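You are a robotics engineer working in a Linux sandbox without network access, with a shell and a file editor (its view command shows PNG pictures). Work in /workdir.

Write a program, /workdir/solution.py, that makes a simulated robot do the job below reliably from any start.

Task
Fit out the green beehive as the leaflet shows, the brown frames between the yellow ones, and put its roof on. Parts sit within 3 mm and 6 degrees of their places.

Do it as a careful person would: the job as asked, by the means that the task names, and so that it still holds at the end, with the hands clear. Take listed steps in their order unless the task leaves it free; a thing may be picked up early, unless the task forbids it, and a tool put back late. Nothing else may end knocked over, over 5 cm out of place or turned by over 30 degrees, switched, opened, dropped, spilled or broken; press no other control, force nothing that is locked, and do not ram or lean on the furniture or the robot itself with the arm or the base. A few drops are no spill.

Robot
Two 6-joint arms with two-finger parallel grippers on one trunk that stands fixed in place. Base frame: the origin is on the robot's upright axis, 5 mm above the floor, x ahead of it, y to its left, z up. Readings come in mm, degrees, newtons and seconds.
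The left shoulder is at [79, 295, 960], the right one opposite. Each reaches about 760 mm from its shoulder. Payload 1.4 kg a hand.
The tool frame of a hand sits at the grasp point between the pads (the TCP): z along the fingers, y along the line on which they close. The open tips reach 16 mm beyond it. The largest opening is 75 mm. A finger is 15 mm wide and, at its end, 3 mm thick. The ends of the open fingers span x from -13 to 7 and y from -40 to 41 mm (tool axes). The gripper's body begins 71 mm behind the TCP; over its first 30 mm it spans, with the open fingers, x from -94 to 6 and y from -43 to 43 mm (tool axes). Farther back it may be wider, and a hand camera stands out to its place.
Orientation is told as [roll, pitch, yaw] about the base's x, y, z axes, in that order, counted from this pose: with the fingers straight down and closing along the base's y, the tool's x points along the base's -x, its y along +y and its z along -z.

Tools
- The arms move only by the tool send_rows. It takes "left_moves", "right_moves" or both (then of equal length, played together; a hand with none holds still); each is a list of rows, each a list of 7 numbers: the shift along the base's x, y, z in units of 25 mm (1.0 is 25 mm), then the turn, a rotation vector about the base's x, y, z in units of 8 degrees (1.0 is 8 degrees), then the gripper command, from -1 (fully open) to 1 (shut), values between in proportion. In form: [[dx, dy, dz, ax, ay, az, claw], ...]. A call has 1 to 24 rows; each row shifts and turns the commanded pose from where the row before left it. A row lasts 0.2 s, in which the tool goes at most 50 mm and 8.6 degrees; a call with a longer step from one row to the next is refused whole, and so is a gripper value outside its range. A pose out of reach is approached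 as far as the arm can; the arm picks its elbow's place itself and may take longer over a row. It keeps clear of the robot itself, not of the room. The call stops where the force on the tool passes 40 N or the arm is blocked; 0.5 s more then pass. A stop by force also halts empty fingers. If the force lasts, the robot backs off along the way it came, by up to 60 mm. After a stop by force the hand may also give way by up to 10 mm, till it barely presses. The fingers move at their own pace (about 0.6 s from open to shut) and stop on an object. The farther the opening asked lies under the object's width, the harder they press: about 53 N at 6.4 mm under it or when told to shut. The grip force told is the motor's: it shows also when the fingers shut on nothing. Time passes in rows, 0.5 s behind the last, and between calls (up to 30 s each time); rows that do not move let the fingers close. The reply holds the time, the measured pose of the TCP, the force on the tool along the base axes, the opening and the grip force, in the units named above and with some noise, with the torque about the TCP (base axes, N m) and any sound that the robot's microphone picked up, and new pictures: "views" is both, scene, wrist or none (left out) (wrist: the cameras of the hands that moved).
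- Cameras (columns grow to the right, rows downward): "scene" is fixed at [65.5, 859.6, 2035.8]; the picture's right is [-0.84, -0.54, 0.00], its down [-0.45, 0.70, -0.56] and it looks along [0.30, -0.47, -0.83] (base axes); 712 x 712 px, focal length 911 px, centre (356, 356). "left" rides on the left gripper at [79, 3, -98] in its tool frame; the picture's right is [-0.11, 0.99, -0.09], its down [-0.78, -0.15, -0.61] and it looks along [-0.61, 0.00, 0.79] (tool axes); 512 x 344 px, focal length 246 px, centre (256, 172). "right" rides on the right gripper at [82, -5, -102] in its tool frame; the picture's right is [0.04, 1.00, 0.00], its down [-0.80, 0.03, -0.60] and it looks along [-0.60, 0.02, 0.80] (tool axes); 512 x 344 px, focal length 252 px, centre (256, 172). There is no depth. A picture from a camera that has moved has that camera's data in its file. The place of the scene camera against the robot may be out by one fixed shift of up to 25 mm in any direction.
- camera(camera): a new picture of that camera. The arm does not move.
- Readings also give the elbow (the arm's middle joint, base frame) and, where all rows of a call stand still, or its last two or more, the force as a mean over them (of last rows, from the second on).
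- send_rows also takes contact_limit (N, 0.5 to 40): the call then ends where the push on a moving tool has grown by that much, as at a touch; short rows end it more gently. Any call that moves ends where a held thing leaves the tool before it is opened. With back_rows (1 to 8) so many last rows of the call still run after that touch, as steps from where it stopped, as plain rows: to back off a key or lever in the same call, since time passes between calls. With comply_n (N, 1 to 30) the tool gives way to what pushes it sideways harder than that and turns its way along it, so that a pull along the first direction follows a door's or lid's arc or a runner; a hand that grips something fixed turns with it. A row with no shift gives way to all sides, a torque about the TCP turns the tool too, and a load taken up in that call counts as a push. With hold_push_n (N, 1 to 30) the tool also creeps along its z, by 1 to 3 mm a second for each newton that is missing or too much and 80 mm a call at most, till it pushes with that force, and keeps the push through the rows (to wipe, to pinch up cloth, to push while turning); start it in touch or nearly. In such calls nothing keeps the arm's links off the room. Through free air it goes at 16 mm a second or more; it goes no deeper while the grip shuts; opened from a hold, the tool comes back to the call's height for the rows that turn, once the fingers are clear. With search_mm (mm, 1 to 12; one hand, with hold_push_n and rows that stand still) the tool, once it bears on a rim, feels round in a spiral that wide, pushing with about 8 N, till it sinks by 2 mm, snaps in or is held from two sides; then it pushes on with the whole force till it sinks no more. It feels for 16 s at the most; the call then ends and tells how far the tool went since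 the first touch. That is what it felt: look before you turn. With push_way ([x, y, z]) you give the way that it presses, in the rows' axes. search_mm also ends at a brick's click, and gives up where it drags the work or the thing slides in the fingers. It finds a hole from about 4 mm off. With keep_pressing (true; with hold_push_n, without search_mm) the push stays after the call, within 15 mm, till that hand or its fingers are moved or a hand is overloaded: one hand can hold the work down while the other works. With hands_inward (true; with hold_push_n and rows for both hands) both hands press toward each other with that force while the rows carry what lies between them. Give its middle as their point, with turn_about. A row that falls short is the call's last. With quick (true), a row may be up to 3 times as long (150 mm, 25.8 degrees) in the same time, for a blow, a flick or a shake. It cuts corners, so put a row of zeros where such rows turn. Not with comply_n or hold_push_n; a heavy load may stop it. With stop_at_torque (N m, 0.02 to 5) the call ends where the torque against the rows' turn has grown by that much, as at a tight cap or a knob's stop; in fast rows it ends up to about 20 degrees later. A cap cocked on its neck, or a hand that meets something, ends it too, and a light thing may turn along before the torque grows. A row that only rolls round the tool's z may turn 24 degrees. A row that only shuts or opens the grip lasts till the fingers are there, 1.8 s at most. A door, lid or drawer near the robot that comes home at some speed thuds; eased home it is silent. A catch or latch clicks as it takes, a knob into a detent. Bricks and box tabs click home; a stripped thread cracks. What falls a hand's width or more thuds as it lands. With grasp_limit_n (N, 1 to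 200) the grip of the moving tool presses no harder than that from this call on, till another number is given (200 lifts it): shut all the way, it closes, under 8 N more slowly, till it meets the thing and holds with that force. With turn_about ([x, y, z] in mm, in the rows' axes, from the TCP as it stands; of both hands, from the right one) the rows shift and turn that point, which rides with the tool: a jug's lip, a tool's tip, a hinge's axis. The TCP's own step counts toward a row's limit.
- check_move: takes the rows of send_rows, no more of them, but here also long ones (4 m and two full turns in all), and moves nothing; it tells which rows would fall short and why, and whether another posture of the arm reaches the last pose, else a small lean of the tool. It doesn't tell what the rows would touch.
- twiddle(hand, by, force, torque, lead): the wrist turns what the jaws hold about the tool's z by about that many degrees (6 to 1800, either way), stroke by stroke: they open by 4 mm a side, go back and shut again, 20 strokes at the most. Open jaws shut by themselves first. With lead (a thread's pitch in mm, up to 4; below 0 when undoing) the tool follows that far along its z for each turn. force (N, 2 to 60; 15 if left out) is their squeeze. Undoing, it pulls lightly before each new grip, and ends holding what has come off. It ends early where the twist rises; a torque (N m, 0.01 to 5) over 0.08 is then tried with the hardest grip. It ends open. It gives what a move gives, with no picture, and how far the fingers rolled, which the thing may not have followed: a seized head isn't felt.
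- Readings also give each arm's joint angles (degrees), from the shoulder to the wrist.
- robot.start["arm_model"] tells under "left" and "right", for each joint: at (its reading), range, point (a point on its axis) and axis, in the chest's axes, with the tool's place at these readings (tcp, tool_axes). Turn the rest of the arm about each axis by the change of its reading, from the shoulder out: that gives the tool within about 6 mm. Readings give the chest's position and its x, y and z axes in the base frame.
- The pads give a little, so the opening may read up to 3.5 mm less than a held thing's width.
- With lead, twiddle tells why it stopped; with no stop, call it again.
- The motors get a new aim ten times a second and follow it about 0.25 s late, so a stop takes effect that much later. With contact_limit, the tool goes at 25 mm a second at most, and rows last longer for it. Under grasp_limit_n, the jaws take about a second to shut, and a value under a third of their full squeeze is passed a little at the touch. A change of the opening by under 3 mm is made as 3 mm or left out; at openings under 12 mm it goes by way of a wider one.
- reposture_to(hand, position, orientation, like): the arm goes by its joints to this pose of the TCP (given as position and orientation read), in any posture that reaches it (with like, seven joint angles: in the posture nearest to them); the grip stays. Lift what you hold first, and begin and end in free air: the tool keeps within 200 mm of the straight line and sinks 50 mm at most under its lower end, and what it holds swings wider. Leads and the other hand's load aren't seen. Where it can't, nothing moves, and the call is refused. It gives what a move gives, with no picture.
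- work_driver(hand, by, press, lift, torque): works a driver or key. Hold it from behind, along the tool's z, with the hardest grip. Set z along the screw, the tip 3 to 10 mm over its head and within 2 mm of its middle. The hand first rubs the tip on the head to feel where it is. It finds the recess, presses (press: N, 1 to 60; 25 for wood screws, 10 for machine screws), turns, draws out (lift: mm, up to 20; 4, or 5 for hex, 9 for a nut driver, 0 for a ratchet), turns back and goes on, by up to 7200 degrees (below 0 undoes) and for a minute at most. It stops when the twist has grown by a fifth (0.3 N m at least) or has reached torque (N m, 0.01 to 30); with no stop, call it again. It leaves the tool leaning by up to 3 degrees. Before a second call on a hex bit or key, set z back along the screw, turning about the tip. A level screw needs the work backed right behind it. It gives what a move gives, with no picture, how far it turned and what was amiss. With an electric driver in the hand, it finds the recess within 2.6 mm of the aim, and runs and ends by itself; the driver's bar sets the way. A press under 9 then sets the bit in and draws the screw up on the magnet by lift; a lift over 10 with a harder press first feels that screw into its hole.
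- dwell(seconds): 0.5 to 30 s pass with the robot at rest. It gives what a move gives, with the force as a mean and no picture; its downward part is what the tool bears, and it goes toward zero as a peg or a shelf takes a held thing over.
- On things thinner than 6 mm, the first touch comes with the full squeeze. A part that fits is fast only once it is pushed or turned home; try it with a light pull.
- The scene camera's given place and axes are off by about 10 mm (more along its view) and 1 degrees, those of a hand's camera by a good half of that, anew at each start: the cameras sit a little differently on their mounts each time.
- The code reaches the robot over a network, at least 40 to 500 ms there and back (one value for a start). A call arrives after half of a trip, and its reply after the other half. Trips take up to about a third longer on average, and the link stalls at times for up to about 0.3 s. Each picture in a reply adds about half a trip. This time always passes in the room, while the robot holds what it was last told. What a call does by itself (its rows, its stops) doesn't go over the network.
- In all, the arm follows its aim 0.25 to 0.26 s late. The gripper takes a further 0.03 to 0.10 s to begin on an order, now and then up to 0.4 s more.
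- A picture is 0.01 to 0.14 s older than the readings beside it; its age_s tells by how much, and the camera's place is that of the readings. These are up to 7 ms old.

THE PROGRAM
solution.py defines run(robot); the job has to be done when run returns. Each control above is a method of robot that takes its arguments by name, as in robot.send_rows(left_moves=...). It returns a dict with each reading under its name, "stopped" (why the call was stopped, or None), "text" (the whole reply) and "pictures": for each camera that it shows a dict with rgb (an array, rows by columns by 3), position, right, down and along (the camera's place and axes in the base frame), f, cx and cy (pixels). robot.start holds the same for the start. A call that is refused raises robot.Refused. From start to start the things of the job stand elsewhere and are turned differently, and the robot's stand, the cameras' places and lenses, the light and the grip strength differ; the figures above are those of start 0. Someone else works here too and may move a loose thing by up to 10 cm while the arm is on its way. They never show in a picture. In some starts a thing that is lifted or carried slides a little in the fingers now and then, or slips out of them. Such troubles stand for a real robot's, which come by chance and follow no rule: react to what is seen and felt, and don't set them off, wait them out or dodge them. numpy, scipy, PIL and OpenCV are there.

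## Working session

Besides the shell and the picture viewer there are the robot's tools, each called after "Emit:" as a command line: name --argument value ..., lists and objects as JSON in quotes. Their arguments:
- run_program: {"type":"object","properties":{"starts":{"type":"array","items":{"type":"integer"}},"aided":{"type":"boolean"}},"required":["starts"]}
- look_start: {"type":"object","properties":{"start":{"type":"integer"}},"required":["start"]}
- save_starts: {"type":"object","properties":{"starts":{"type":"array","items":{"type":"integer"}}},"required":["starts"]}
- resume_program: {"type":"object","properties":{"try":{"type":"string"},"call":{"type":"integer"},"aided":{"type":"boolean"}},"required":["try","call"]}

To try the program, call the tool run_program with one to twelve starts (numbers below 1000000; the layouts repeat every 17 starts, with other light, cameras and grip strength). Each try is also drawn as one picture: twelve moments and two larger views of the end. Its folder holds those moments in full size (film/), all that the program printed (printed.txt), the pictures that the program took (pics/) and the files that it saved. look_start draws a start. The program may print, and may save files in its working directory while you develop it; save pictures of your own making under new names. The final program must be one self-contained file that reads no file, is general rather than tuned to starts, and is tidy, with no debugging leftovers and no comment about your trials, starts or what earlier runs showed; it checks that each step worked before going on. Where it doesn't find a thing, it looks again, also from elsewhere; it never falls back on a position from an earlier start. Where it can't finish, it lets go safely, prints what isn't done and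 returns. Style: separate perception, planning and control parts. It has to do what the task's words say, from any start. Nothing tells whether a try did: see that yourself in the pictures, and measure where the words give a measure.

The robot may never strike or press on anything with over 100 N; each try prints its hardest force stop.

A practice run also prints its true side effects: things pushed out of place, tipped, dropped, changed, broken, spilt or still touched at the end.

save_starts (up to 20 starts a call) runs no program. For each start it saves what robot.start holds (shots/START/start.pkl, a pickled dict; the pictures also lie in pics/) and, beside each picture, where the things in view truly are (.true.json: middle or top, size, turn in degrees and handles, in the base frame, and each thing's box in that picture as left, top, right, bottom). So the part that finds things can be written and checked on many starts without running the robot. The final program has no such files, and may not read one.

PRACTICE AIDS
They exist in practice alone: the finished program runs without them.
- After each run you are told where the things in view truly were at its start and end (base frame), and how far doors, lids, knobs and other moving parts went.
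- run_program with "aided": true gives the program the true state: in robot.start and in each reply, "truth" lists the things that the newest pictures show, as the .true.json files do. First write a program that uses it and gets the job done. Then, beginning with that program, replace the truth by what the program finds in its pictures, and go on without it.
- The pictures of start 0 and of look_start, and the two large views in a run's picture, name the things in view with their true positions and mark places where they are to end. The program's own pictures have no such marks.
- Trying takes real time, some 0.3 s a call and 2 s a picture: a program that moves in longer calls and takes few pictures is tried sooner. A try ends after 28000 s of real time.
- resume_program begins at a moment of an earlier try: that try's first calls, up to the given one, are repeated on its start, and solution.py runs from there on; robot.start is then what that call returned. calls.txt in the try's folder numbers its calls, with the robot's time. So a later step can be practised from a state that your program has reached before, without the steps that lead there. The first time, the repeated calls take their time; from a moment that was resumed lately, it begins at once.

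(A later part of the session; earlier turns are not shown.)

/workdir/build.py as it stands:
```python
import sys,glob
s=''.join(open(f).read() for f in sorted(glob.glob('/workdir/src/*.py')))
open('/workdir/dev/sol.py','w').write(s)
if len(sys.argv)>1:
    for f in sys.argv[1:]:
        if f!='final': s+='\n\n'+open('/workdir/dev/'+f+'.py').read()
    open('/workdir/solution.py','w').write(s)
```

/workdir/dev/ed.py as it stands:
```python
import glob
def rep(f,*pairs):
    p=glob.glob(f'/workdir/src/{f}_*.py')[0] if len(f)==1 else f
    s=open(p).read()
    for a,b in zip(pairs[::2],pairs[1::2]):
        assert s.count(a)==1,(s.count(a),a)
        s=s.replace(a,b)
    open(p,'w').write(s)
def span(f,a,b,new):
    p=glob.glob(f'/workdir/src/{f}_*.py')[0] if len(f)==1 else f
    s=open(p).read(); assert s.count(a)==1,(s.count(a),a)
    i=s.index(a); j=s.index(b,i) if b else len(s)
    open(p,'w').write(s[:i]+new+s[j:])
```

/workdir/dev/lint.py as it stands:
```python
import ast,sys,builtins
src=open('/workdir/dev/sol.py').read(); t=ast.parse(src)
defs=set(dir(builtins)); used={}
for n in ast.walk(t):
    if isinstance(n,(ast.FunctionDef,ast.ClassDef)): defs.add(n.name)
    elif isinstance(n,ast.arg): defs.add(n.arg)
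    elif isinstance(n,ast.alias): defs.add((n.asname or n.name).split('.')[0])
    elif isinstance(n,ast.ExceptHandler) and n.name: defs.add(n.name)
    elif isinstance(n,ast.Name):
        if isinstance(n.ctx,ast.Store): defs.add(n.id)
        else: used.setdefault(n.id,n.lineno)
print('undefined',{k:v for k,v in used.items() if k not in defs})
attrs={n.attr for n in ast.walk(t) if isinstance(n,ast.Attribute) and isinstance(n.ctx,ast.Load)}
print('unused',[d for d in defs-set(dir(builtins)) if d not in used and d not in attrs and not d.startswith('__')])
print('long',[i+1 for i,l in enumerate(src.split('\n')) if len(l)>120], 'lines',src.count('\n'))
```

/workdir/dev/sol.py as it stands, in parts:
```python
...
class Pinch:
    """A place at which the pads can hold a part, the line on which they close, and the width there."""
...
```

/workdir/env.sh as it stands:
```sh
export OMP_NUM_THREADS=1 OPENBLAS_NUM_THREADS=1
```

```bash
cd /workdir; cat src/e_planning.py | head -340
```

```text
# ======================================================================================================
# Planning: room to move
# ======================================================================================================

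LINK_BALL_COUNT = sum(len(balls) for balls in LINK_BALLS.values())
UPPER_ARM_COUNT = len(LINK_BALLS[1])
OUTWARD = np.array([[np.cos(angle), np.sin(angle), -0.45] for angle in np.arange(-40, 61, 20) * DEG])


class Room:
    """Tells how near an arm, with what it holds, comes to anything else.

    `poses` overrides where things are (None: nowhere). `load` is the held thing and its pose in the tool.
    In transit the other arm counts too, and the height over the table counts only in part, which keeps
    the way above things that somebody may have moved.
    """

    FAR = 40.0

    def __init__(self, world, arm, gap, load=None, poses=None, in_transit=False):
        self.arm, self.gap = arm, gap
        poses = {**{thing: thing.pose for thing in world.known()}, **(poses or {})}
        self.things = [(thing, inverse(pose)) for thing, pose in poses.items()
                       if pose is not None and not (load and thing is load[0])]
        self.load = carry(load[1], load[0].skin) if load else None
        self.trunk = carry(world.base.pose, TRUNK + [[-18], [18]])
        self.shoulder = carry(arm.foot.pose, np.outer((-60, -25, 5), Z))
        other = world.other(arm)
        self.other = other.balls(other.posture.joints, other.posture.gap) if in_transit else None
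        self.height_share = 0.25 if in_transit else 1
        self.near_edge = world.table[:, 0].min() - 10
        # What stands behind the kit is unknown, so a leaning fence keeps the arm over the kit.
        self.fence = (np.vstack([world.table, (450, 600), (450, -600)]) @ OUTWARD[:, :2].T).max(0) + 70

    def from_things(self, points, radii):
        gaps = np.minimum(points[..., 2] * self.height_share, (self.fence - points @ OUTWARD.T).min(-1))
        gaps = np.minimum(gaps, outside(np.abs(points - self.trunk.mean(0)) - np.ptp(self.trunk, axis=0) / 2))
        gaps = np.minimum(gaps, self.FAR + radii)
        for thing, back in self.things:
            shape, local = thing.shape, carry(back, points) / thing.scale
            near = (np.abs(local - shape.middle) - (shape.bounds[1] - shape.middle)).max(-1) * thing.scale < gaps
            gaps[near] = np.minimum(gaps[near], shape.distance(local[near]) * thing.scale)
        return gaps - radii

    def clearance(self, joints):
        """The least distance for each row of joint angles; bulky parts count as a little bigger."""
        middles, radii = self.arm.balls(joints, self.gap)
        bulky = radii > 13
        gaps = self.from_things(middles[:, UPPER_ARM_COUNT:], (radii + 4 * bulky)[UPPER_ARM_COUNT:]).min(1)
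        hand = bulky & (np.arange(len(radii)) >= LINK_BALL_COUNT) | (np.arange(len(radii)) == LINK_BALL_COUNT)
        spots, sizes = middles[:, hand], radii[hand]
        if self.load is not None:
            load = carry(self.arm.frames(joints)[:, 6], self.load)
            gaps = np.minimum(gaps, self.from_things(load, 0).min(1))
            gaps = np.minimum(gaps, load[..., 0].mean(1) - self.near_edge)
            spots, sizes = np.concatenate([spots, load[:, ::4]], 1), np.r_[sizes, np.zeros(len(self.load[::4]))]
        own = np.concatenate([middles[:, :UPPER_ARM_COUNT], np.tile(self.shoulder, (len(joints), 1, 1))], 1)
        gaps = np.minimum(gaps, ball_gaps(spots, sizes, own, np.full(own.shape[1], 50)))
        if self.other is not None:
            spots = np.concatenate([spots, middles[:, :LINK_BALL_COUNT]], 1)
            gaps = np.minimum(gaps, ball_gaps(spots, np.r_[sizes, radii[:LINK_BALL_COUNT]], *self.other))
        return gaps


def ball_gaps(middles, radii, other_middles, other_radii):
    squares = (middles ** 2).sum(-1)[..., None] + (other_middles ** 2).sum(-1)[..., None, :] \
        - 2 * middles @ other_middles.swapaxes(-1, -2)
    return (np.sqrt(np.abs(squares)) - radii[:, None] - other_radii).min((-1, -2))


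class PathFinder:
    """Finds a way through joint space that keeps a margin, except close to its ends."""

    LEVERS = np.array([550, 550, 400, 260, 200, 140])

    def __init__(self, room, start, goal, random, margin):
        self.room, self.ends, self.random, self.margin = room, np.array([start, goal]), random, margin
        self.at_ends = np.minimum(room.clearance(self.ends), margin) - 2

    def find(self):
        """The corners of the way, or None."""
        corners = list(self.ends) if self._joins(*self.ends) else self._grow_trees()
        return self._tightened(corners) if corners and self.room.load is not None else corners

    def _is_free(self, steps):
        needed = (self.at_ends + self.margin ** 2 / 5000 * length((steps[:, None] - self.ends) * self.LEVERS)).min(1)
        return self.room.clearance(steps) >= np.minimum(needed, self.margin)

    def _free_part(self, first, last):
        steps = np.linspace(first, last, int(length((last - first) * self.LEVERS) / 20) + 2)
        return steps[np.logical_and.accumulate(self._is_free(steps))]

    def _joins(self, first, last):
        steps = self._free_part(first, last)
        return len(steps) > 0 and np.allclose(steps[-1], last)

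    def _nearest(self, tree, joints):
        return min(tree, key=lambda branch: length((branch[-1] - joints) * self.LEVERS))

    def _round(self, joints, spread, count):
        return np.clip(joints + spread * self.random.normal(size=(count, 6)), JOINT_LOW + 4 * DEG, JOINT_HIGH - 4 * DEG)

    def _grow_trees(self):
        start, goal = self.ends
        trees, upward = ([[start]], [[goal]]), np.array([0, -0.7, -0.7, 0, 0, 0])
        for attempt in range(300):
            side, spread = attempt % 2, min(0.06 + 0.008 * attempt, 0.6)
            target = self._round(start + (goal - start) * self.random.random() + spread * upward, spread, 1)[0]
            branch = self._nearest(trees[side], target)
            steps = self._free_part(branch[-1], target)
            if len(steps) > 1:
                trees[side].append(branch + [steps[-1]])
                halves = [trees[side][-1], self._nearest(trees[1 - side], steps[-1])]
                if self._joins(steps[-1], halves[1][-1]):
                    return self._shortened(halves[side] + halves[1 - side][::-1])
        return None

    def _shortened(self, corners):
        last = next((i for i in range(len(corners) - 1, 1, -1) if self._joins(corners[0], corners[i])), 1)
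        return corners if len(corners) == 1 else [corners[0]] + self._shortened(corners[last:])

    def _tightened(self, corners):
        """Shifts the corners so that the load goes a short way, low and level."""
        for spread, index in itertools.product(np.geomspace(0.4, 0.04, 14), range(1, len(corners) - 1)):
            trials = np.vstack([corners[index], self._round(corners[index], spread, 300)])
            steps = np.concatenate([np.linspace(corners[index - 1], trials, 5, axis=1)[:, :-1],
                                    np.linspace(trials, corners[index + 1], 5, axis=1)], 1)
            tools = self.room.arm.foot.pose @ link_frames(steps)[:, :, 6]
            tilts = length(tools[..., 2, :3] - link_frames(self.ends[1])[6, 2, :3])
            costs = (length(np.diff(tools[..., :3, 3], axis=1)) + 40 * length(np.diff(steps, axis=1))).sum(1) \
                * (1 + tools[..., 2, 3] / 100 + 3 * tilts).mean(1)
            better = np.argsort(costs)[:min(30, (costs < costs[0]).sum())]
            for step in (4, 2, 6, 1, 7):
                better = better[self._is_free(steps[better, step])] if len(better) else better
            corners[index] = next((trial for trial in trials[better[:3]] if self._joins(corners[index - 1], trial)
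                                   and self._joins(trial, corners[index + 1])), corners[index])
        return corners


def short_of_end(corners, distance):
    """The way as far as where the tool comes within `distance` of its end; only its start if that is near."""
    end = link_frames(corners[-1])[6, :3, 3]
    for index in reversed(range(len(corners) - 1)):
        steps = np.linspace(corners[index], corners[index + 1], 40)
        far = steps[length(link_frames(steps)[:, 6, :3, 3] - end) > distance]
        if len(far):
            return corners[:index + 1] + [far[-1]] * bool(length(far[-1] - far[0]) > 8 * DEG)
    return corners[:1]


# ======================================================================================================
# Planning: the leaflet's steps
# ======================================================================================================

@dataclass
class Gate:
    """A narrow opening that a part enters at `distance` before its place.

    The section that enters lies `depth` behind the part's leading face. It has `play` to either side
    along the two axes across the way. Over an open `porch` it enters higher by so much, and is then lowered.
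    """
    distance: float
    play: tuple
    depth: float = 0.0
    porch: float = 0.0


def ear_gates(depth):
    """A part that hangs by two ears passes the rim of the box, and then two pairs of spacers."""
    return Gate(23.5, (4, 1.3), depth), Gate(6.7, (1.1, 4), depth)


@dataclass(eq=False)
class Seat:
    """Where a part belongs on its host, and the straight way in, which is `depth` long.

    A part that runs in guides may wedge there. It leans from the wall within its play, to give the hand room.
    A part that stops short is pushed down with each of `pushes` newtons in turn. One that `covers`
    hides the parts before it.
    """
    part: str
    host: str
    place: tuple
    depth: float
    gates: tuple
    way_out: tuple = (0, 0, 1)
    guided: bool = False
    pushes: tuple = (0, 2, 5)
    covers: bool = False
    allowance: float = 2.5

    @property
    def tight(self):
        return max(self.pushes) > 10

    @property
    def roomy(self):
        return min(self.gates[-1].play) > 2

    def pose(self, world):
        """A part with much play makes up for most of what its host is out of place."""
        host = world[self.host]
        amends = sum((seat.pose(world) - host.pose)[:3, 3] for seat in SEATS if self.roomy and seat.part == self.host)
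        return placed(amends * np.array([0.7, 0.7, 0])) @ host.pose @ placed(np.multiply(self.place, host.scale)) \
            @ turned(0, 2 * DEG * self.guided)

    def pose_for(self, part, world):
        """The seat's pose at the heading that is nearest to the part's."""
        return max(self.pose(world) @ HANDLING[self.part].turns, key=lambda pose: pose[:3, 0] @ part.pose[:3, 0])

    def holds(self, part, world):
        """Whether the part sits in this seat."""
        miss = inverse(self.pose_for(part, world)) @ part.pose
        middle = part.shape.middle * part.scale
        turn = twist_of(miss)[3:] * (1, 1, HANDLING[self.part].headings < 3)
        return length(carry(miss, middle[None])[0] - middle) < self.allowance and length(turn) < 5 * DEG

    def has_taken(self, part, world):
        """Whether the part has passed the last gate."""
        misses = carry(part.pose, part.corners) - carry(self.pose_for(part, world), part.corners)
        way_out = unit(self.exit(world))
        return (misses @ way_out).max() < self.gates[-1].distance * part.scale - 2 * (1 + self.gates[-1].porch) \
            and length(np.cross(misses.mean(0), way_out)) < 4.5

    def exit(self, world):
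        """From its place to where the part is clear of its host."""
        host = world[self.host]
        return host.pose[:3, :3] @ self.way_out * (self.depth * host.scale + 18)


SLIDE_WAY = dict(depth=38, gates=(Gate(37.4, (0.9, 1.1)),), guided=True, pushes=(0, 0.5, 2, 5))
PLUG_WAY = dict(depth=8.4, gates=(Gate(8.4, (0.85, 0.85)),), pushes=(2.5, 6, 11, 18, 27))
FRAME_GATES = (Gate(91.9, (6, 5)), *ear_gates(91.9))
SEATS = [
    Seat('landing board', 'hive', (ENTRANCE_X, FRONT - 26, 7.8), 32.3, (Gate(32.3, (0.8, 3), porch=2.4),), (0, -1, 0),
         guided=True, pushes=(0, 0, 0)),
    Seat('entrance slide', 'hive', (ENTRANCE_X, FRONT - 2.4, 21.8), **SLIDE_WAY),
    Seat('vent slide', 'hive', (VENT_X, FRONT - 2.4, 21.8), **SLIDE_WAY),
    Seat('feeder', 'hive', (79.3, 0, 49), 93.5, (Gate(86, (4, 6)), Gate(70, (4, 3.8)), *ear_gates(70))),
    Seat('float', 'feeder', (0, 0, 4.3), 89, (Gate(79.4, (2.1, 2.2)),), allowance=2.2),
    Seat('excluder', 'hive', (40.3, 0, 15.7), 127, (Gate(103.3, (5, 1.5)), *ear_gates(103.3))),
    Seat('brood frame', 'hive', (-21.9, 0, 27.1), 115.4, FRAME_GATES),
    Seat('brood frame', 'hive', (-56, 0, 27.1), 115.4, FRAME_GATES),
    Seat('honey frame', 'hive', (12.2, 0, 27.1), 115.4, FRAME_GATES),
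    Seat('honey frame', 'hive', (-90, 0, 27.1), 115.4, FRAME_GATES),
    Seat('crown board', 'hive', (0, 0, 134.9), 7.6, (Gate(7.6, (1.3, 1.1)),), covers=True),
    Seat('feed bung', 'crown board', FEED_HOLE + (-0.9,), **PLUG_WAY),
    Seat('cell plug', 'crown board', CELL_HOLE + (-0.9,), **PLUG_WAY),
    Seat('roof', 'hive', (0, 0, 131.8), 29.2, (Gate(10.7, (2.4, 2.4)),), covers=True),
]


# ======================================================================================================
# Planning: grasps and regrasps
# ======================================================================================================

@dataclass
class Pinch:
    """A place at which the pads can hold a part, the line on which they close, and the width there."""
    point: tuple
    across: np.ndarray
    width: float
    cost: float = 0.0


@dataclass
class Handling:
    """How a part can be held, at how many headings it is alike, its newtons, and whether it stands safely."""
    pinches: list
    headings: int
    weight: float
    stands: bool = True

    @property
    def turns(self):
        return turned(2, np.arange(self.headings) * 2 * np.pi / self.headings)


def frame_pinches(top, width, sheet):
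    """On the top bar, by an ear, and by the sheet."""
    return [Pinch((0, y, top - 4.5), X, width, abs(y) / 25) for y in (0, -18, 18, -33, 33, -41, 41)] \
        + [Pinch((side * (11 - width / 2), y, top - 6.8), Z, 13.6, 6) for side in BOTH_WAYS for y in (-62, 62)] \
        + [Pinch((0, y, z), X, sheet, 4) for y, z in ((-42, 60), (42, 60), (0, 8))]


def post_pinches(height, step, cost):
    return [Pinch((0, 0, height), turned(2, angle * DEG)[:3, 0], 11.8, cost) for angle in range(0, 180, step)]


# The costly pinches are for parts that have fallen over.
SLIDE_PINCHES = [Pinch((0, -14, 52), X, 13.4), Pinch((0, 0, 51), X, 40, 1.5), Pinch((0, 0, 12), X, 40, 1.5),
                 Pinch((0, 0, 9), Y, 4.1, 0.5), Pinch((0, -10, 53), Y, 23.9, 0.5),
                 Pinch((-12, 0, 30), Z, 59.9, 6), Pinch((12, 0, 30), Z, 59.9, 6)]
HANDLING = {
    'hive': Handling([Pinch((x, FRONT + 8, 122), Y, 15.9, abs(x) / 20) for x in (-73, -39, -5, 28, 58)]
                     + [Pinch((x, FRONT + 3.3, 141), Y, 6.7, 3) for x in (-39, -5, 28)], 1, 0),
    'rack': Handling([Pinch((x, 59.7, 106), Y, 8.6, abs(x) / 20) for x in (-76, -38, 0, 38, 76)]
                     + [Pinch((x, 59.7, 70), X, 9, 4) for x in (-92.5, 92.5)], 2, 0),
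    'holder': Handling([Pinch((x, 4.9, 20), Y, 17.4, abs(x) / 20) for x in (-45, 0, 45)], 1, 0),
    'landing board': Handling([Pinch((0, -21, 17.5), X, 29.2), Pinch((0, -21.2, 16), Y, 9.6)]
                              + [Pinch((x, 0, 5), Y, 52, 6) for x in (-26, 26)]
                              + [Pinch((x, 0, 3.5), turned(0, -20 * DEG)[:3, 1], 50.6, 6) for x in (-26, 26)]
                              + [Pinch((0, 19, 2.6), Z, 5.2, 6)], 1, 0.2),
    'entrance slide': Handling(SLIDE_PINCHES, 1, 0.15, stands=False),
    'vent slide': Handling(SLIDE_PINCHES, 1, 0.15, stands=False),
    'feeder': Handling([Pinch((22.2, y, 72), X, 2, abs(y) / 30) for y in (-15, 0, 15)]
                       + [Pinch((0, 61, 76.8), Z, 13.7, 6), Pinch((0, 42, 30), X, 46.4, 4), Pinch((0, 0, 8), X, 46.4, 4)],
                       2, 0.75),
    'float': Handling(post_pinches(67, 15, 0) + post_pinches(36, 30, 4) + [Pinch((0, 38, 3.3), X, 38.3, 6)], 2, 0.15),
    'excluder': Handling(frame_pinches(116.8, 12, 3.4), 2, 0.35, stands=False),
    'brood frame': Handling(frame_pinches(105.7, 17.8, 17.7), 2, 0.7, stands=False),
    'honey frame': Handling(frame_pinches(105.7, 17.8, 17.7), 2, 0.85, stands=False),
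    'crown board': Handling([Pinch((0, 0, 19.5), X, 43.5), Pinch((0, 0, 19.5), Y, 15.3)], 1, 1.4),
    'feed bung': Handling([Pinch((0, 0, 21), X, 39.3), Pinch((0, 0, 12), X, 39.3, 3)], 24, 0.15),
    'cell plug': Handling([Pinch((0, 0, 21), X, 30.5), Pinch((0, 0, 12), X, 30.5, 3)], 24, 0.1),
    'roof': Handling([Pinch((x, 0, 52.5), Y, 16, x / 10) for x in (0, 15, 30)], 2, 3.6),
}


@dataclass
class Grip:
    """A hand at a part: the tool's pose in the part's frame, and the width between the pads."""
    arm: ArmModel
    tool: np.ndarray
    width: float
    cost: float = 0.0

    def resembles(self, other, spacing):
        return self.arm is other.arm and np.abs((self.tool - other.tool) / (1, 1, 1, 50)).max() < spacing

    def balls(self):
        """The open hand in the part's frame, with room to spare."""
        balls = gripper_balls(self.width + 12, self.arm.camera_mount[:3, 3])
        return carry(self.tool, balls[:, :3]), 1.4 * balls[:, 3]


@dataclass
class Move:
```

```bash
cd /workdir; cat src/e_planning.py | tail -n +341; cat tmp/pr.py
```

```text
    """Take the part with `grip` and bring it to `pose`: into its seat, onto or along the table, or to a taker."""
    part: Thing
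    grip: Grip
    pose: np.ndarray
    cost: float
    seat: Seat = None
    taker: Grip = None
    hauled: bool = False


def all_grips(arm, part):
    grips = []
    for pinch in HANDLING[part.name].pinches:
        for across in (pinch.across, -pinch.across):
            down = -Z if abs(across[2]) < 0.5 else Y
            upright = placed(np.multiply(pinch.point, part.scale), np.c_[np.cross(across, down), across, down])
            grips += [Grip(arm, tool, pinch.width * part.scale, pinch.cost)
                      for tool in upright @ turned(1, np.arange(-180, 180, 4) * DEG) @ placed(-PAD_MIDDLE)]
    balls = {width: gripper_balls(width + 6, arm.camera_mount[:3, 3]) for width in {grip.width for grip in grips}}
    return [grip for grip in grips if (part.shape.distance(carry(grip.tool, balls[grip.width][:, :3]) / part.scale)
                                       * part.scale > balls[grip.width][:, 3]).all()]


def backed_off(tools, distance=45, rising=1.0):
    """Where open fingers are after they have left a part backward and upward, along their pads."""
    up = Z - tools[..., :3, 1] * tools[..., 2:3, 1]
    back = -tools[..., :3, 2] * (0.01 + tools[..., 2:3, 2] ** 2)
    return placed(distance * unit(rising * up + back)) @ tools


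def posture_cost(joints):
    """Joints near their limits cost, and so does a stretched elbow, with which the arm cannot move finely."""
    room, stretch = joint_room(joints) / DEG, np.maximum(0, 60 - joints[..., 2] / DEG)
    return np.where(room > 3, np.maximum(0, 16 - room) ** 2 / 50 + stretch ** 2 / 600, np.inf)


def in_sight(eye, points, scene, middles, radii):
    """Which points neither the things of the scene nor some balls hide from an eye."""
    rays, depths = unit(points - eye), length(points - eye)
    nearest = np.clip((middles - eye) @ rays.T, 0, depths)[..., None] * rays + eye
    past_balls = (length(nearest - middles[:, None]) > radii[:, None] + 4).all(0)
    return past_balls & (cast_rays(eye, rays, scene)[0] > depths - 3)


def cost_of(option):
    return option.cost


def least_cost(options):
    return min(map(cost_of, options), default=np.inf)


def varied(grips, spacing, count):
    """The cheapest grips of each arm, without those that are much like a cheaper one."""
    chosen = {grip.arm: [] for grip in grips}
    for grip in sorted(grips, key=cost_of):
        if len(chosen[grip.arm]) < count and not any(grip.resembles(other, spacing) for other in chosen[grip.arm]):
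            chosen[grip.arm].append(grip)
    return sum(chosen.values(), [])


class Planner:
    """Chooses the hand and the grip for a part, and a regrasp where no one grip will do."""

    REGRASP_COST = 5.0
    SET_DOWN = 30 * Z

    def __init__(self, world):
        self.world = world
        self.random = np.random.default_rng(0)
        self.failures = []  # the moves that went wrong
        self.first_poses = {}  # of the things that may still be hauled

    def order(self):
        """The seats in the leaflet's order. Its two slides share a step, so one that stands loose can go first."""
        def in_slot(seat):
            slide = self.world[seat.part]
            return slide.parent is None or abs(slide.local_pose[1, 3] - 4.9) < 4

        return SEATS[:1] + sorted(SEATS[1:3], key=in_slot) + SEATS[3:]

    def next_move(self, parts, seat):
        """The best Move toward the seat for one of the parts, or None."""
        givers = {part: self._givers(part) for part in parts}
        moves = [move for part in parts for move in self._into_seat(givers[part], part, seat)]
        if least_cost(moves) > self.REGRASP_COST + 4:
            part = min(parts, key=lambda part: least_cost(givers[part]))
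            grips = self._grips(part)
            givers, last = varied(givers[part], 0.15, 40), self._into_seat(grips, part, seat)
            moves += self._regrasps(part, givers, last)
            moves = moves or self._regrasps(part, givers, self._regrasps(part, varied(grips, 0.4, 120), last))
        return min(moves, key=cost_of, default=None)

    def put_away(self, part):
        """A Move that sets the held part on the table, or else on whatever is under it."""
        arm, holders = part.parent, self._givers(part)
        poses = placed(np.outer(np.arange(0, 400, 3), -Z)) @ part.pose
        joints = np.nan_to_num(arm.joints_for(poses @ holders[0].tool))
        gaps = Room(self.world, arm, arm.posture.gap, (part, part.local_pose)).clearance(joints)
        lowest = poses[max(np.argmin((gaps > 0) & (joint_room(joints) > 0)) - 1, 0)]
        return min(self._by_table(part, holders, holders), key=cost_of, default=Move(part, holders[0], lowest, 0))

    def picking_cost(self, part):
        return least_cost(self._givers(part))

    def placing_cost(self, part, seat):
        return least_cost(self._into_seat(self._grips(part), part, seat))

    def haul(self, things, rating):
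        """A Move that hauls one of the things a little way, so that `rating` gives much less; or None."""
        options, enough = [], rating() - 2
        self.world.note_table()
        failed = [move.part for move in self.failures if move.hauled]
        for thing in [thing for thing in things if thing in self.first_poses and failed.count(thing) < 3]:
            for pose in self._places_near(thing):
                with self.world.supposing(thing, pose):
                    options.append((rating(), thing, pose))
        for cost, thing, pose in sorted(options, key=lambda option: option[0])[:10]:
            grips = varied(self._givers(thing), 0.15, 15) if cost < enough else []
            with self.world.supposing(thing, pose):
                moves = [Move(thing, grip, pose, grip.cost + self._rate_tools(
                    grip.arm, grip.width, (pose @ grip.tool)[None], thing, 0 * Z)[0], hauled=True) for grip in grips]
            if np.isfinite(least_cost(moves)):
                return min(moves, key=cost_of)
        return None

    def _places_near(self, thing):
        """Free poses a little way off, none of which has the thing much farther from where it first stood."""
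        world, first, middle = self.world, self.first_poses[thing], placed(thing.middle)
        shifts = placed(turned(2, np.arange(0, 360, 30) * DEG)[:, :3, 0] * 36)
        poses = (shifts[:, None] @ middle @ turned(2, np.array([-14, 0, 14]) * DEG) @ inverse(middle) @ thing.pose)
        poses = poses.reshape(-1, 4, 4)
        strayed, strays = twist_of(inverse(first) @ thing.pose), twist_of(inverse(first) @ poses)
        poses = poses[(length(strays[:, :3]) < max(40, length(strayed[:3]))) & (np.abs(strays[:, 5]) < 20 * DEG)]

        def tightness(pose):
            return max(-8, world.overhang(carry(pose, thing.corners)).max() - 25, *world.overlaps(thing, pose).values())

        now = max([-8, *world.overlaps(thing, thing.pose).values()])
        return [pose for pose in poses if all(tightness(step) < now + 2 for step in between(thing.pose, pose, 3)[1:])]

    def lift(self, part):
        """The way that frees a part from what it rests in."""
        for seat in SEATS:
            if seat.part == part.name and part.parent is self.world[seat.host]:
                return seat.exit(self.world)
        low = carry(part.pose, part.skin)[:, 2].min()
        tops = [carry(host.pose, host.corners)[:, 2].max() for host in part.stack[1:]]
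        return Z * max(max(tops, default=0) - low + 16, 40)

    def opening(self, grip, part):
        """The gap at which the fingers have the most room, beside the part and beside its neighbours."""
        joints = grip.arm.joints_for(np.array([backed_off(part.pose @ grip.tool, way) for way in (0, 12, 30)]))
        gaps = np.minimum(grip.width + np.array([5, 8, 12, 16, 22]), FULL_GAP)
        return max(gaps, key=lambda gap: min((gap - grip.width) / 2, 1 + np.nanmin(
            Room(self.world, grip.arm, gap, poses={part: None}).clearance(joints), initial=Room.FAR)))

    def _outlooks(self, room, spot, eyes, margin):
        """The free postures that put the arm's camera at one of the eyes, turned to the spot; and those eyes."""
        along = unit(spot - eyes)
        right = unit(np.cross(along, self.random.normal(size=eyes.shape)))
        cameras = placed(eyes, np.stack([right, np.cross(along, right), along], -1)) @ turned(0, -20 * DEG)
        joints = room.arm.joints_for(cameras @ inverse(room.arm.camera_mount))
        good = np.flatnonzero(joint_room(joints) > 5 * DEG)[:600]
        if len(good):
            good = good[room.clearance(joints[good]) > margin]
        return joints[good], eyes[good]

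    def viewpoints(self, arm, spot, count=3):
        """High postures from which the arm's camera sees the spot, each from another side."""
        load = self.world.held_by(arm)
        room = Room(self.world, arm, arm.posture.gap, load and (load, load.local_pose), in_transit=True)
        eyes = spot * (1, 1, 0) + self.random.normal(size=(2500, 3)) * (130, 130, 30) + (-60, 0, 370)
        joints, eyes = self._outlooks(room, spot, eyes, 35)
        scene, back = [(thing, thing.pose) for thing in self.world.known() if thing is not load], unit(eyes - spot)
        worth, chosen = back[:, 2] ** 2 * np.where(cast_rays(spot + 20 * Z, back, scene)[0] > 1e3, 1, 0.3), []
        while len(chosen) < count and worth.max(initial=0) > 0:
            chosen.append(joints[worth.argmax()])
            worth *= np.minimum(length(back - back[worth.argmax()]) / 0.8, 1)
        return chosen

    def lookout(self, move):
        """A posture from which the idle arm sees the part go into its seat across the other camera's view."""
        part, worker, arm = move.part, move.grip.arm, self.world.other(move.grip.arm)
        poses = placed(np.outer((0, 0.25, 0.6, 1), move.seat.exit(self.world))) @ move.pose
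        tools = poses @ inverse(part.local_pose)
        middles, radii = worker.balls(np.nan_to_num(worker.joints_for(np.r_[tools, backed_off(tools[:1])])), FULL_GAP)
        room = Room(self.world, arm, arm.posture.gap, in_transit=True)
        room.other = np.vstack(middles[:, radii > 7]), np.tile(radii[radii > 7], len(middles)) * 1.4
        spot = carry(tools[1], PAD_MIDDLE[None])[0] - 25 * Z
        backs = unit(self.random.normal(size=(9000, 3)) * (1, 1, 0.3) + 1.1 * Z)
        joints, eyes = self._outlooks(room, spot, spot + backs * self.random.uniform(200, 520, (9000, 1)), 38)
        aside = length(np.cross(unit(eyes - spot), unit((tools[1] @ worker.camera_mount)[:3, 3] - spot)))
        worth = aside ** 2 / np.maximum(length(eyes - spot), 200 + part.shape.radius)
        best = np.argsort(-worth)[:160]
        scene = [(thing, thing.pose) for thing in self.world.known() if thing is not part]
        points = carry(poses[1], part.shape.edge_points[::12] * part.scale)
        worth = [worth[i] * in_sight(eyes[i], points, scene, middles[1], radii).mean() for i in best]
        return joints[best[np.argmax(worth)]] if worth else None

    def _rate(self, grips, part, pose, way_out):
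        """For each grip: the cost of moving the part between `pose` and `way_out`, and its best heading."""
        turns = HANDLING[part.name].turns
        tools = pose @ turns[:, None] @ np.array([grip.tool for grip in grips])
        costs = np.full(tools.shape[:2], np.inf)
        for arm, width in {(grip.arm, grip.width) for grip in grips}:
            some = np.array([grip.arm is arm and grip.width == width for grip in grips])
            costs[:, some] = self._rate_tools(arm, width, tools[:, some].reshape(-1, 4, 4), part,
                                              way_out).reshape(len(turns), -1)
        return [(grip, grip.cost + cost, turn) for grip, cost, turn in zip(grips, costs.min(0), turns[costs.argmin(0)])
                if np.isfinite(cost)]

    def _rate_tools(self, arm, width, tools, part, way_out):
        shares = np.linspace(0, 1, 2 + int(length(way_out) / 45))
        joints = arm.joints_for(np.concatenate([placed(shares[:, None, None] * way_out) @ tools, [backed_off(tools)]]))
        costs = posture_cost(joints).max(0)
        some = np.isfinite(costs)
        if some.any():
            room = Room(self.world, arm, width + 3, poses={part: None})
            gaps = room.clearance(joints[:, some].reshape(-1, 6)).reshape(len(joints), -1)
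            costs[some] += np.interp(gaps.min(0), (-1.3, -0.2, 2, 4, 6), (12, 4.8, 2, 0.5, 0), left=np.inf) \
                + np.maximum(0, 15 - gaps[-2:].min(0)) / 8
        looking_down = -(tools @ arm.camera_mount)[:, 2, 2]
        return costs + 2 * (0.8 - np.minimum(looking_down, 0.8)) ** 2

    def _wary(self, grip, part):
        """A grip costs the more, the more often its like has failed."""
        count = sum(move.part is part and grip.resembles(move.grip, 0.25) for move in self.failures)
        return replace(grip, cost=grip.cost + count ** 2)

    def _grips(self, part):
        return [self._wary(grip, part) for arm in self.world.arms.values() for grip in all_grips(arm, part)]

    def _givers(self, part):
        """The grips with which the part can be taken from where it is."""
        if isinstance(part.parent, ArmModel):
            return [self._wary(Grip(part.parent, inverse(part.local_pose), part.parent.posture.gap + 1), part)]
        return [replace(grip, tool=turn @ grip.tool, cost=cost)
                for grip, cost, turn in self._rate(self._grips(part), part, part.pose, self.lift(part))]

    def _into_seat(self, grips, part, seat):
        pose = seat.pose(self.world)
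        return [Move(part, grip, pose @ turn, cost, seat)
                for grip, cost, turn in grips and self._rate(grips, part, pose, seat.exit(self.world))]

    def _regrasps(self, part, givers, next_moves):
        """Moves of the givers after which one of the next moves can begin."""
        handling, moves = HANDLING[part.name], []
        takers = varied([replace(move.grip, cost=move.cost) for move in next_moves], 0.15, 3 + 36 // handling.headings)
        takers = [replace(grip, tool=turn @ grip.tool) for grip in takers for turn in handling.turns]
        if givers and takers:
            moves = self._by_table(part, givers, takers) if handling.stands else []
            moves = moves or [move for arm in self.world.arms.values() for move in self._by_hand(
                part, [grip for grip in givers if grip.arm is arm], [grip for grip in takers if grip.arm is not arm])]
        return moves

    @staticmethod
    def _reach(grips, poses, retreats=(0,)):
        """The cost of the arm's posture for each pose of a part (rows) and each grip (columns)."""
        back = placed(np.outer(retreats, -Z))[:, None]
        return np.transpose([grip.cost + posture_cost(grip.arm.joints_for(poses @ grip.tool @ back)).max(0)
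                             for grip in grips])

    def free_places(self, part):
        """Upright poses on the table that are clear of everything else, and how cramped each is."""
        world = self.world
        spots = grid(*(np.arange(low, high, 30) for low, high in WORK_AREA.T), [0])
        poses = placed(spots)[:, None] @ turned(2, np.arange(0, 360, 20) * DEG)
        poses = self.random.permutation(poses.reshape(-1, 4, 4))
        outline = grid(*np.linspace(*part.shape.bounds[:, :2], 7).T, [3]) * part.scale
        poses = poses[world.overhang(poses[:, :3, 3]) < -20 - 0.15 * part.shape.radius]
        overhang, gaps = world.overhang(carry(poses, part.corners)).max(1), np.full(len(poses), 60.0)
        for thing in set(world.known()) - {part}:
            local = carry(inverse(thing.middle_pose) @ poses, outline)
            gaps = np.minimum(gaps, outside(np.abs(local) - np.ptp(thing.corners, axis=0) / 2).min(1))
        return poses[gaps > 18][:2500], ((60 - gaps) / 30 + np.maximum(overhang, 0) / 20)[gaps > 18][:2500]

    def _by_table(self, part, givers, takers):
        """Regrasps for which the part is set down."""
        poses, cramped = self.free_places(part)
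        rough, moves = cramped + sum(self._reach(grips, poses).min(1) for grips in (givers, takers)), []
        for tried, i in enumerate(np.argsort(rough)[:min(60, np.isfinite(rough).sum())]):
            taking = [cost for _, cost, _ in self._rate(takers, part, poses[i], self.SET_DOWN)]
            moves += [Move(part, grip, poses[i] @ turn, cost + min(taking) + cramped[i] + self.REGRASP_COST)
                      for grip, cost, turn in taking and self._rate(givers, part, poses[i], self.SET_DOWN)]
            if moves and tried > 8:
                break
        return moves

    def _by_hand(self, part, givers, takers):
        """Hand-overs in the free air between the arms."""
        if not givers or not takers:
            return []
        count = 1200 + 3000 // len(givers)
        draws = self.random.normal(size=(count, 6)) * (35, 50, 45, 0.7, 0.7, 0) + (375, 0, 230, 0, 0, 0)
        poses = moved(draws) @ turned(2, self.random.uniform(0, 2 * np.pi, count)) @ placed(-part.shape.middle)
        taking = self._reach(takers, poses, (0, 70)) + (length(draws[:, 3:]) + (draws[:, 2] - 200) / 80)[:, None]
        hands, moves = [taker.balls() for taker in takers], []
        for giver, giving in zip(givers, self._reach(givers, poses, (0, 70)).T):
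            apart = np.array([ball_gaps(*giver.balls(), *hand) for hand in hands])
            costs = giving[:, None] + taking + np.where(apart > 2, np.maximum(0, 15 - apart) / 3, np.inf)
            for i in np.argsort(costs.min(1))[:4 + 60 // len(givers)]:
                taker = takers[costs[i].argmin()]
                if np.isfinite(costs[i].min()) and self._can_meet(part, poses[i], (giver, taker)):
                    moves.append(Move(part, giver, poses[i], costs[i].min() + self.REGRASP_COST, taker=taker))
                    break
        return moves

    def _can_meet(self, part, pose, grips):
        arms = []
        for grip in grips:
            joints = grip.arm.joints_for(np.array([backed_off(pose @ grip.tool, way, 0) for way in (0, 70)]))
            room = Room(self.world, grip.arm, grip.width + 12, (part, inverse(grip.tool)))
            if room.clearance(joints).min() < 25:
                return False
            arms.append(grip.arm.balls(joints[0], grip.width + 12))
        return all(ball_gaps(middles[:LINK_BALL_COUNT], radii[:LINK_BALL_COUNT], *other) > 25
                   for (middles, radii), other in (arms, arms[::-1]))
# planner recovery test: parts lying in each rest at random places. args: layouts seats
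import sys; sys.path.insert(0,'/workdir/dev')
from tworld import *
from multiprocessing import Pool
tilt=lambda g: f"{g.arm.hand[0]}{np.degrees(np.arctan2(-g.tool[2,0],-g.tool[2,2])):.0f}"
def play(W,P,part,seat):
    J=Job.__new__(Job); J.world=W; J.planner=P; J.hands=list(W.arms.values()); o=''
    for k in range(6):
        m=P.next_move([part],seat) or J.making_room(part,seat)
        if m is None: return o+'X'+('p' if not np.isfinite(P.picking_cost(part)) else '')
        if m.seat: return o+f'/{m.cost:.0f}'
        if m.hauled: o+='D'; m.part.put(m.pose,np.zeros(6)); P.first_poses.pop(m.part,0)
        elif m.taker: o+='H'; a=m.taker.arm; a.take_posture(Posture(a.joints_for(m.pose@m.taker.tool),m.taker.width-1)); m.part.put(m.pose,np.zeros(6),a)
        else: o+='T'; m.part.put(m.pose,np.zeros(6))
    return o+'X'
def one(s):
    W=true_world(s); W.note_table(); rnd=np.random.default_rng(s); done=[]; out=[]
    for a in W.arms.values(): a.take_posture(Posture(mirrored(REST,a),4))
    for k,seat in enumerate(SEATS):
        c=[t for t in W.named(seat.part) if t not in done and t.known]
        if not c: continue
        part=c[0]; a,b=part.middle,seat.pose(W)[:3,3]
        for j,turn in enumerate(part.shape.rests()*(k in eval(sys.argv[2]))):
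            st=W.save(); rnd=np.random.default_rng(1000*s+10*k+j)
            for _ in range(300):
                R=turned(2,rnd.uniform(0,7))@turn; p=(a+(b-a)*rnd.random()+rnd.normal(size=3)*45-carry(R,part.shape.core[None])[0])*(1,1,0)
                pose=placed(p-carry(turn,part.skin)[:,2].min()*Z)@R
                if max([-9,*W.overlaps(part,pose).values()])<-1 and carry(pose,part.shape.core[None])[0,0]>W.table[:,0].min(): break
            part.put(pose,np.zeros(6)); P=Planner(W); P.first_poses={t:t.pose for t in W.known() if t.parent is None}; t=time.time(); mid=part.middle
            r=play(W,P,part,seat); out.append((k,j,tuple(np.round(-turn[2,:3],1).tolist()),s,r,time.time()-t,mid)); W.restore(st); open('/workdir/tmp/pr.txt','a').write(repr(out[-1][:6]+(mid.round().tolist(),))+'\n')
            for arm in W.arms.values(): arm.take_posture(Posture(mirrored(REST,arm),4))
        part.put(seat.pose(W),np.zeros(6),W[seat.host]); done.append(part)
    return out
if __name__=='__main__':
    if len(sys.argv)>1:
        open('/workdir/tmp/pr.txt','w')
        with Pool(2) as p: p.map(one,eval(sys.argv[1]),1)
    R=[eval(l) for l in open('/workdir/tmp/pr.txt')]
    for key in sorted({r[:3] for r in R}):
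        rs=[r for r in R if r[:3]==key]; print(SEATS[key[0]].part[:9].ljust(9),str(key[2]).replace(' ','').ljust(17),' '.join((r[4]+(f'@{r[6][0]:.0f}' if 'X' in r[4] else '')).ljust(7) for r in rs),f'{max(r[5] for r in rs):.0f}s')
```

```bash
cd /workdir; . ./env.sh; python build.py; python dev/lint.py; time python dev/mock.py 3 | tail -15
```

```text
undefined {}
unused ['args', '_']
long [1864] lines 3016
    hive haul 0.9
    entrance slide hand 13.8
    entrance slide hand 6.9
    vent slide hand 13.8
    vent slide hand 6.3
    honey frame hand 12.5
3 calls 417 pics 323 open 0 68
real	1m8.573s
user	1m6.784s
sys	0m1.700s
```

```bash
cd /workdir; cat dev/tr.py; cat dev/log.py; cat dev/x2.py; cat tmp/fin.py; cat tmp/t; ls runs | tail -15; ls runs/020_start78; df -h /workdir | tail -1
```

```text
_U = np.array([1, 1, 1, DEG, DEG, DEG])
_OUT = open('trace.txt', 'w', buffering=1)
def _p(*a): print(*a, file=_OUT)
def _f(v): return '[' + ' '.join(f'{x:.1f}' for x in np.ravel(v)) + ']'
def _miss(part, goal):
    m = placed(part.shape.middle * part.scale); return _f(twist_of(inverse(goal @ m) @ part.pose @ m) / _U)
def _now(): return round(next(c[2]['time'] for c in ROBOT.calls[::-1] if isinstance(c[2], dict) and 'time' in c[2]))
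_W0 = _time.time()
def trace(what, *a):
    n = len(ROBOT.calls) - 1; tilt = lambda g: f"{g.arm.hand[0]}{np.degrees(np.arctan2(-g.tool[2,0],-g.tool[2,2])):.0f} w{g.width:.0f} {_f(carry(g.tool, PAD_MIDDLE[None]))}"
    if what == 'nudge': EVENTS.append((n, what, a[0].name, a[1], a[2], a[3], a[0].joints - a[1], a[4]))
    elif a and isinstance(a[0], Insertion):
        o = a[0].offsets(a[1]); t = twist_of(inverse(a[0].seat.pose(a[0].hand.world)) @ a[0].part.pose @ inverse(a[0].goal) @ a[0].seat.pose(a[0].hand.world))[3:] / DEG
        EVENTS.append((n, what, SEATS.index(a[0].seat), o, t))
        _p(n, '   ', what, _f(o.mean(0)), _f(t), f'max {o[:, 2].max():.1f}', '' if 'lined' in what else LAST[0])
    elif what == 'move': m = a[0]; _p(n, 'MOVE', m and (m.part.name, tilt(m.grip), round(float(m.cost), 1), 'seat' if m.seat else tilt(m.taker) if m.taker else 'haul' if m.hauled else 'table'), 'cpu', round(_time.process_time()), 'sim', _now(), 'wall', round(_time.time() - _W0))
    elif what in ('before grasp', 'lifted'): _p(n, '  ', what, _f(twist_of(inverse(a[1].arm.pose) @ a[0].pose @ a[1].tool) / _U), 'gap', a[1].arm.posture.gap, LAST[0])
    elif what == 'seated': _p(n, '  SEATED', a[0].name, _miss(a[0], a[1].pose_for(a[0], a[2])), LAST[0])
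    else: _p(n, what, *a)
    if what in ('move', 'SETBACK'): _dump()
LAST = ['']
_follow = Eyes._follow
def _logged_follow(self, pictures, needed):
    before = _zlib.compress(pickle.dumps(state_of(self.world)), 1); s = _follow(self, pictures, needed)
    for p in pictures: NOTES.append((p.call, getattr(p.carrier, 'hand', 'scene'), before, self.world.belief.mean.copy(), {h: vars(q) for h, q in p.postures.items()}, p.surface_mean))
    LAST[0] = ' '.join(f'{t.name[:5]}:' + ','.join(f'{f[t].share*100:.0f}/{f[t].expected:.0f}' if t in f else '-' for f in s) for t in self.world.things if t in needed or support_for([t], s).under(.45))
    return s
_shoot, _develop = Eyes.shoot, Eyes.develop
def _shoot2(self, camera): return {**_shoot(self, camera), 'call': len(ROBOT.calls) - 1}
def _develop2(self, shot): p = _develop(self, shot); p.call = shot['call']; return p
Eyes.shoot, Eyes.develop = _shoot2, _develop2
Eyes._follow = _logged_follow
def state_of(W):
    ref = lambda p: None if p is None else p.hand if isinstance(p, ArmModel) else W.things.index(p)
    return dict(mean=W.belief.mean, cov=W.belief.cov[np.triu_indices(len(W.belief.mean))], things=[(t.name, ref(t.parent), t.anchor, t.misses) for t in W.things], table=W.table, scene=W.scene_camera.anchor,
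                arms={h: (a.posture.joints, a.posture.gap, a.posture.play, a.camera_mount, a.posture.strain) for h, a in W.arms.items()})
import pickle, time as _time, traceback, zlib as _zlib
class _Logged:
    def __init__(s, robot):
        s.robot, s.start, s.Refused, s.calls = robot, robot.start, robot.Refused, [('start', {}, s.slim(robot.start))]
    @staticmethod
    def slim(r):
        r = dict(r); r['pictures'] = {c: {k: v for k, v in p.items() if k != 'rgb'} for c, p in (r.get('pictures') or {}).items()}; r['wall'] = _time.time(); return r
    def __getattr__(s, name):
        def call(**kw):
            try: r = getattr(s.robot, name)(**kw)
            except s.Refused as e:
                s.calls.append((name, kw, str(e))); print('REFUSED', name, e); raise
            s.calls.append((name, kw, s.slim(r)))
            if r.get('heard') or r.get('stopped'): trace('HEARD/STOPPED', r.get('heard'), r.get('stopped'))
            if r.get('time', 0) > SIM_LIMIT: raise SystemError('sim limit')
            return r
        return call
class _Notes:
    def append(s, note):
        with open('notes.pkl', 'ab') as f: pickle.dump(note, f)
_run = run
NOTES, EVENTS, SIM_LIMIT = _Notes(), [], 6000
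def _dump(): pickle.dump(dict(calls=ROBOT.calls, events=EVENTS), open('log.pkl', 'wb'))
def run(robot):
    global ROBOT
    np.set_printoptions(precision=2, suppress=True, linewidth=170)
    ROBOT = _Logged(robot)
    try: _run(ROBOT)
    except Exception: trace('CRASH', traceback.format_exc()); print(traceback.format_exc()[-300:])
    finally:
        _dump(); print('calls', len(ROBOT.calls), 'cpu', round(_time.process_time()), 'rss', __import__('resource').getrusage(0).ru_maxrss // 1000)
import os
_S = int(os.getcwd().rsplit('start', 1)[1])
def _drop_run(self):
    self.survey(); W = self.world; rnd = np.random.default_rng(_S)
    for k in (4, 11, 12, 0, 1, 2, 3, 5, 6, 8, 10, 13):
        seat = SEATS[k]; part = self.candidates(seat)[0]
        try:
            move = self.planner.next_move([part], seat)
            if not move: continue
            arm = move.grip.arm; hand = self.hands[arm]; trace('move', move)
            self.park(W.other(arm)); self.pick(part, move)
            if move.seat and k not in (4, 13) and rnd.random() < (.7 if k in (1, 2, 6, 10, 11) else .3): self.bring(part, placed(seat.exit(W)) @ move.pose)
            else: hand.glide(placed(rnd.normal(size=3) * (8, 8, 0) + 5 * Z) @ arm.pose)
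        except Setback as e: trace('SETBACK', e)
        if part.parent not in self.hands: continue
        try:
            hand.set_gap(hand.gap + 14); hand.set_gap(0); hand.servo.bear(0)
            if hand.gap > 1.2: self.let_go(arm, part, None)
            W.let_fall(part); pics = []
            for a in (arm, W.other(arm)):
                with suppress(Setback):
                    self.park(W.other(a))
                    for joints in self.planner.viewpoints(a, part.middle):
                        self.travel(a, joints); pics.append(self.eyes.picture(a.hand))
            pics.append(self.eyes.picture('scene'))
            s = self.eyes.examine(part, pics[:-1]); f = s.share > .55 or self.eyes.search(part, pics, 130)
            trace('DROP', W.things.index(part), part.name, pics[0].call, pics[-1].call, f'{s.share:.2f}', f, part.middle.round())
        except Setback as e: trace('SETBACK', e)
if _S >= 1000: Job.run = _drop_run
# true seat errors of parts over time (aided runs): prints when the set of badly seated parts changes at MOVE marks
import sys; sys.path.insert(0,'/workdir/dev')
from st import *
NAMES={'hive box':'hive','queen excluder':'excluder','syrup feeder':'feeder','cork float':'float','hive roof':'roof'}
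def errors(truth):
    h=next(t for t in truth if t['name']=='hive box'); s=h['size'][0]/245.8; out={}
    H=placed(np.array(h['centre'],float))@turned(2,h['yaw']*DEG)@placed(-SHAPES['hive'].middle*s)
    for k,seat in enumerate(SEATS):
        p=np.array(seat.place,float)
        if seat.host!='hive': p=p+next(x for x in SEATS if x.part==seat.host).place
        goal=(p+SHAPES[seat.part].middle)*s
        c=[t for t in truth if NAMES.get(t['name'],t['name'])==seat.part]
        if c:
            e=[np.r_[carry(inverse(H),np.array([t['centre']],float))[0]-goal,((t['yaw']-h['yaw']+90)%180-90)*(HANDLING[seat.part].headings<3),t.get('tilt',0)] for t in c]
            out[k]=min(e,key=lambda e:length(e[:3]))
    return out
if __name__=='__main__':
  for d in sorted(glob.glob('/workdir/runs/'+sys.argv[1].replace('_','_start'))):
    run=d.split('/')[-1]; d,calls,notes,ev=load_run(run); known={}; last={}; line=[]
    marks=[int(l.split()[0]) for l in open(d+'/trace.txt') if ' MOVE ' in l]+[len(calls)-1]
    for i,c in enumerate(calls):
        tr=c[2].get('truth') if isinstance(c[2],dict) else None
        if tr and any(t['name']=='hive box' for t in tr): known.update({k:e for k,e in errors(tr).items() if length(e[:3])<20 or 'frame' not in SEATS[k].part})
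        if i in marks:
            bad={k:e.round().astype(int).tolist() for k,e in known.items() if (length(e[:3])<20 or i==len(calls)-1) and (length(e[:3])>2.9 or abs(e[3])>4 or e[4]>4)}
            if set(bad)!=set(last) or i==len(calls)-1: line.append(f"{i}:{ {SEATS[k].part[:5]+str(k):e for k,e in bad.items()} }")
            last=bad
    print(run,*line,'worst',max((round(length(e[:3]),1),SEATS[k].part) for k,e in known.items())); load_run.cache_clear()
#!/bin/bash
awk -v a=$2 -v b=$3 '$1>=a && $1<=b' /workdir/runs/${1/_/_start}/trace.txt | sed 's/  */ /g; s/ cpu.*//' | cut -c1-${4:-125}
019_start75
019_start76
019_start77
020_start78
020_start79
020_start80
020_start81
020_start82
020_start83
020_start84
020_start85
020_start86
020_start87
020_start88
020_start89
calls.txt
film
film.png
log.pkl
notes.pkl
pics
printed.txt
solution.py
trace.txt
/dev/vda        252G   15G   67G  19% /
```

```bash
cd /workdir; . ./env.sh; sed -n 1864p dev/sol.py; cd dev; python - <<'E'
from ed import rep
rep('e', """                       + [Pinch((0, 61, 76.8), Z, 13.7, 6), Pinch((0, 42, 30), X, 46.4, 4), Pinch((0, 0, 8), X, 46.4, 4)],
                       2, 0.75),""", """                       + [Pinch((0, y, z), X, 46.4, 4) for y, z in ((42, 30), (0, 8))]
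                       + [Pinch((0, 61, 76.8), Z, 13.7, 6)], 2, 0.75),""")
E
cd ..; python build.py; python dev/lint.py; time python dev/tworld.py 'range(4)'
```

```text
                       + [Pinch((0, 61, 76.8), Z, 13.7, 6), Pinch((0, 42, 30), X, 46.4, 4), Pinch((0, 0, 8), X, 46.4, 4)],
undefined {}
unused ['_', 'args']
long [] lines 3016
 0 l-0/0       l44/14      l4Hr-68Hl44/2 l36/1       l40/1       r64/9       r64/6       r60Hl48/1   r68Hl44/1   r80Hl32/3   r52/8       l32/2       l-20/0      l40/2       30
 1 l12/1       r-24Hl72Hr44/1 r-32Hl72Hr44/1 l64/7       r48/7       r52/4       r60/3       r68/7       r56/3       r64Hl48/4   r-0Tr48/2   r36/2       l44/3       l20Tr60/6   31
 2 r-0/0       l48Hr96Hl44/2 l32Hr96Hl48/2 r28/1       r36/2       r32/1       r40/2       r44/2       r36/1       r48/6       r-36/1      r-40/0      r28/1       l28Tr48/3   28
 3 l-0/0       l44/2       l20Hr124Hl44/1 l48/2       r44/2       r52/5       r64/5       r64Hl52/1   r56/4       r68Hl32/3   r48/7       l48/3       l28/1       l36Hr76/3   28
lookouts dist, angle, elev [[255.0, 317.0, 425.0], [55.0, 90.0, 105.0], [17.0, 28.0, 50.0]]
real	1m57.315s
user	1m52.300s
sys	0m4.961s
```

```bash
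cd /workdir; . ./env.sh; timeout 570 python tmp/pr.py 'range(2)' '(0,1,3,4,5,6,11,12)' || python tmp/pr.py
```

```text
landing b (-0.0,-0.0,-1.0)  /1      T/0     2s
landing b (0.0,0.4,0.9)     Xp@452  Xp@353  18s
landing b (0.0,-1.0,-0.0)   H/1     H/2     2s
landing b (0.0,1.0,-0.0)    T/1     H/1     2s
landing b (1.0,-0.0,-0.0)   H/0     H/1     2s
landing b (-1.0,0.0,-0.0)   H/0     H/1     2s
entrance  (0.0,1.0,-0.0)    HH/1    HH/2    6s
entrance  (0.0,-0.9,-0.4)   H/1     H/3     1s
entrance  (0.8,-0.6,-0.0)   H/1     DH/3    27s
entrance  (-0.8,-0.6,-0.0)  H/1     HH/2    5s
entrance  (0.0,-0.0,1.0)    H/1     H/2     2s
feeder    (1.0,-0.0,-0.0)   Xp@570  T/1     5s
feeder    (-1.0,-0.0,-0.0)  Xp@682  T/1     9s
feeder    (-0.0,-0.0,-1.0)  T/1     /1      2s
feeder    (-0.0,-0.0,1.0)   DH/1    H/1     12s
feeder    (0.0,-1.0,-0.2)   H/1     /1      1s
feeder    (0.0,1.0,-0.2)    /1      DT/2    12s
float     (-0.0,-0.0,-1.0)  /1      /1      2s
float     (-1.0,-0.0,0.2)   H/1     T/1     5s
float     (1.0,-0.0,0.2)    H/1     T/2     4s
float     (0.0,0.8,0.5)     H/1     H/1     7s
float     (0.0,-0.8,0.5)    H/1     H/1     3s
float     (-0.3,-0.8,0.6)   H/1     H/1     5s
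excluder  (1.0,-0.0,-0.1)   Xp@797  Xp@558  37s
excluder  (-1.0,-0.0,-0.0)  Xp@728  DH/6    35s
excluder  (-0.0,0.0,1.0)    H/2     Xp@689  22s
excluder  (0.0,1.0,-0.1)    H/2     HH/3    12s
excluder  (0.0,-1.0,-0.1)   H/4     DH/5    24s
brood fra (1.0,-0.0,-0.0)   DH/0    Xp@552  93s
brood fra (-1.0,0.0,-0.0)   Xp@700  Xp@742  39s
brood fra (-0.0,-0.0,1.0)   DH/0    H/2     61s
brood fra (-0.0,-0.0,-1.0)  /16     /3      3s
brood fra (-0.1,1.0,-0.1)   H/2     DH/0    53s
brood fra (-0.0,-1.0,-0.1)  H/2     H/0     5s
feed bung (-0.0,-0.0,1.0)   H/2     11s
feed bung (-0.0,-0.0,-1.0)  /2      4s
feed bung (-0.7,0.3,-0.6)   /1      2s
feed bung (0.3,0.9,-0.0)    /4      2s
cell plug (0.0,-0.0,1.0)    H/2     9s
cell plug (-0.9,0.5,-0.0)   H/2     8s
cell plug (-0.0,-0.0,-1.0)  /3      2s
cell plug (-0.8,0.4,-0.4)   /6      4s
```

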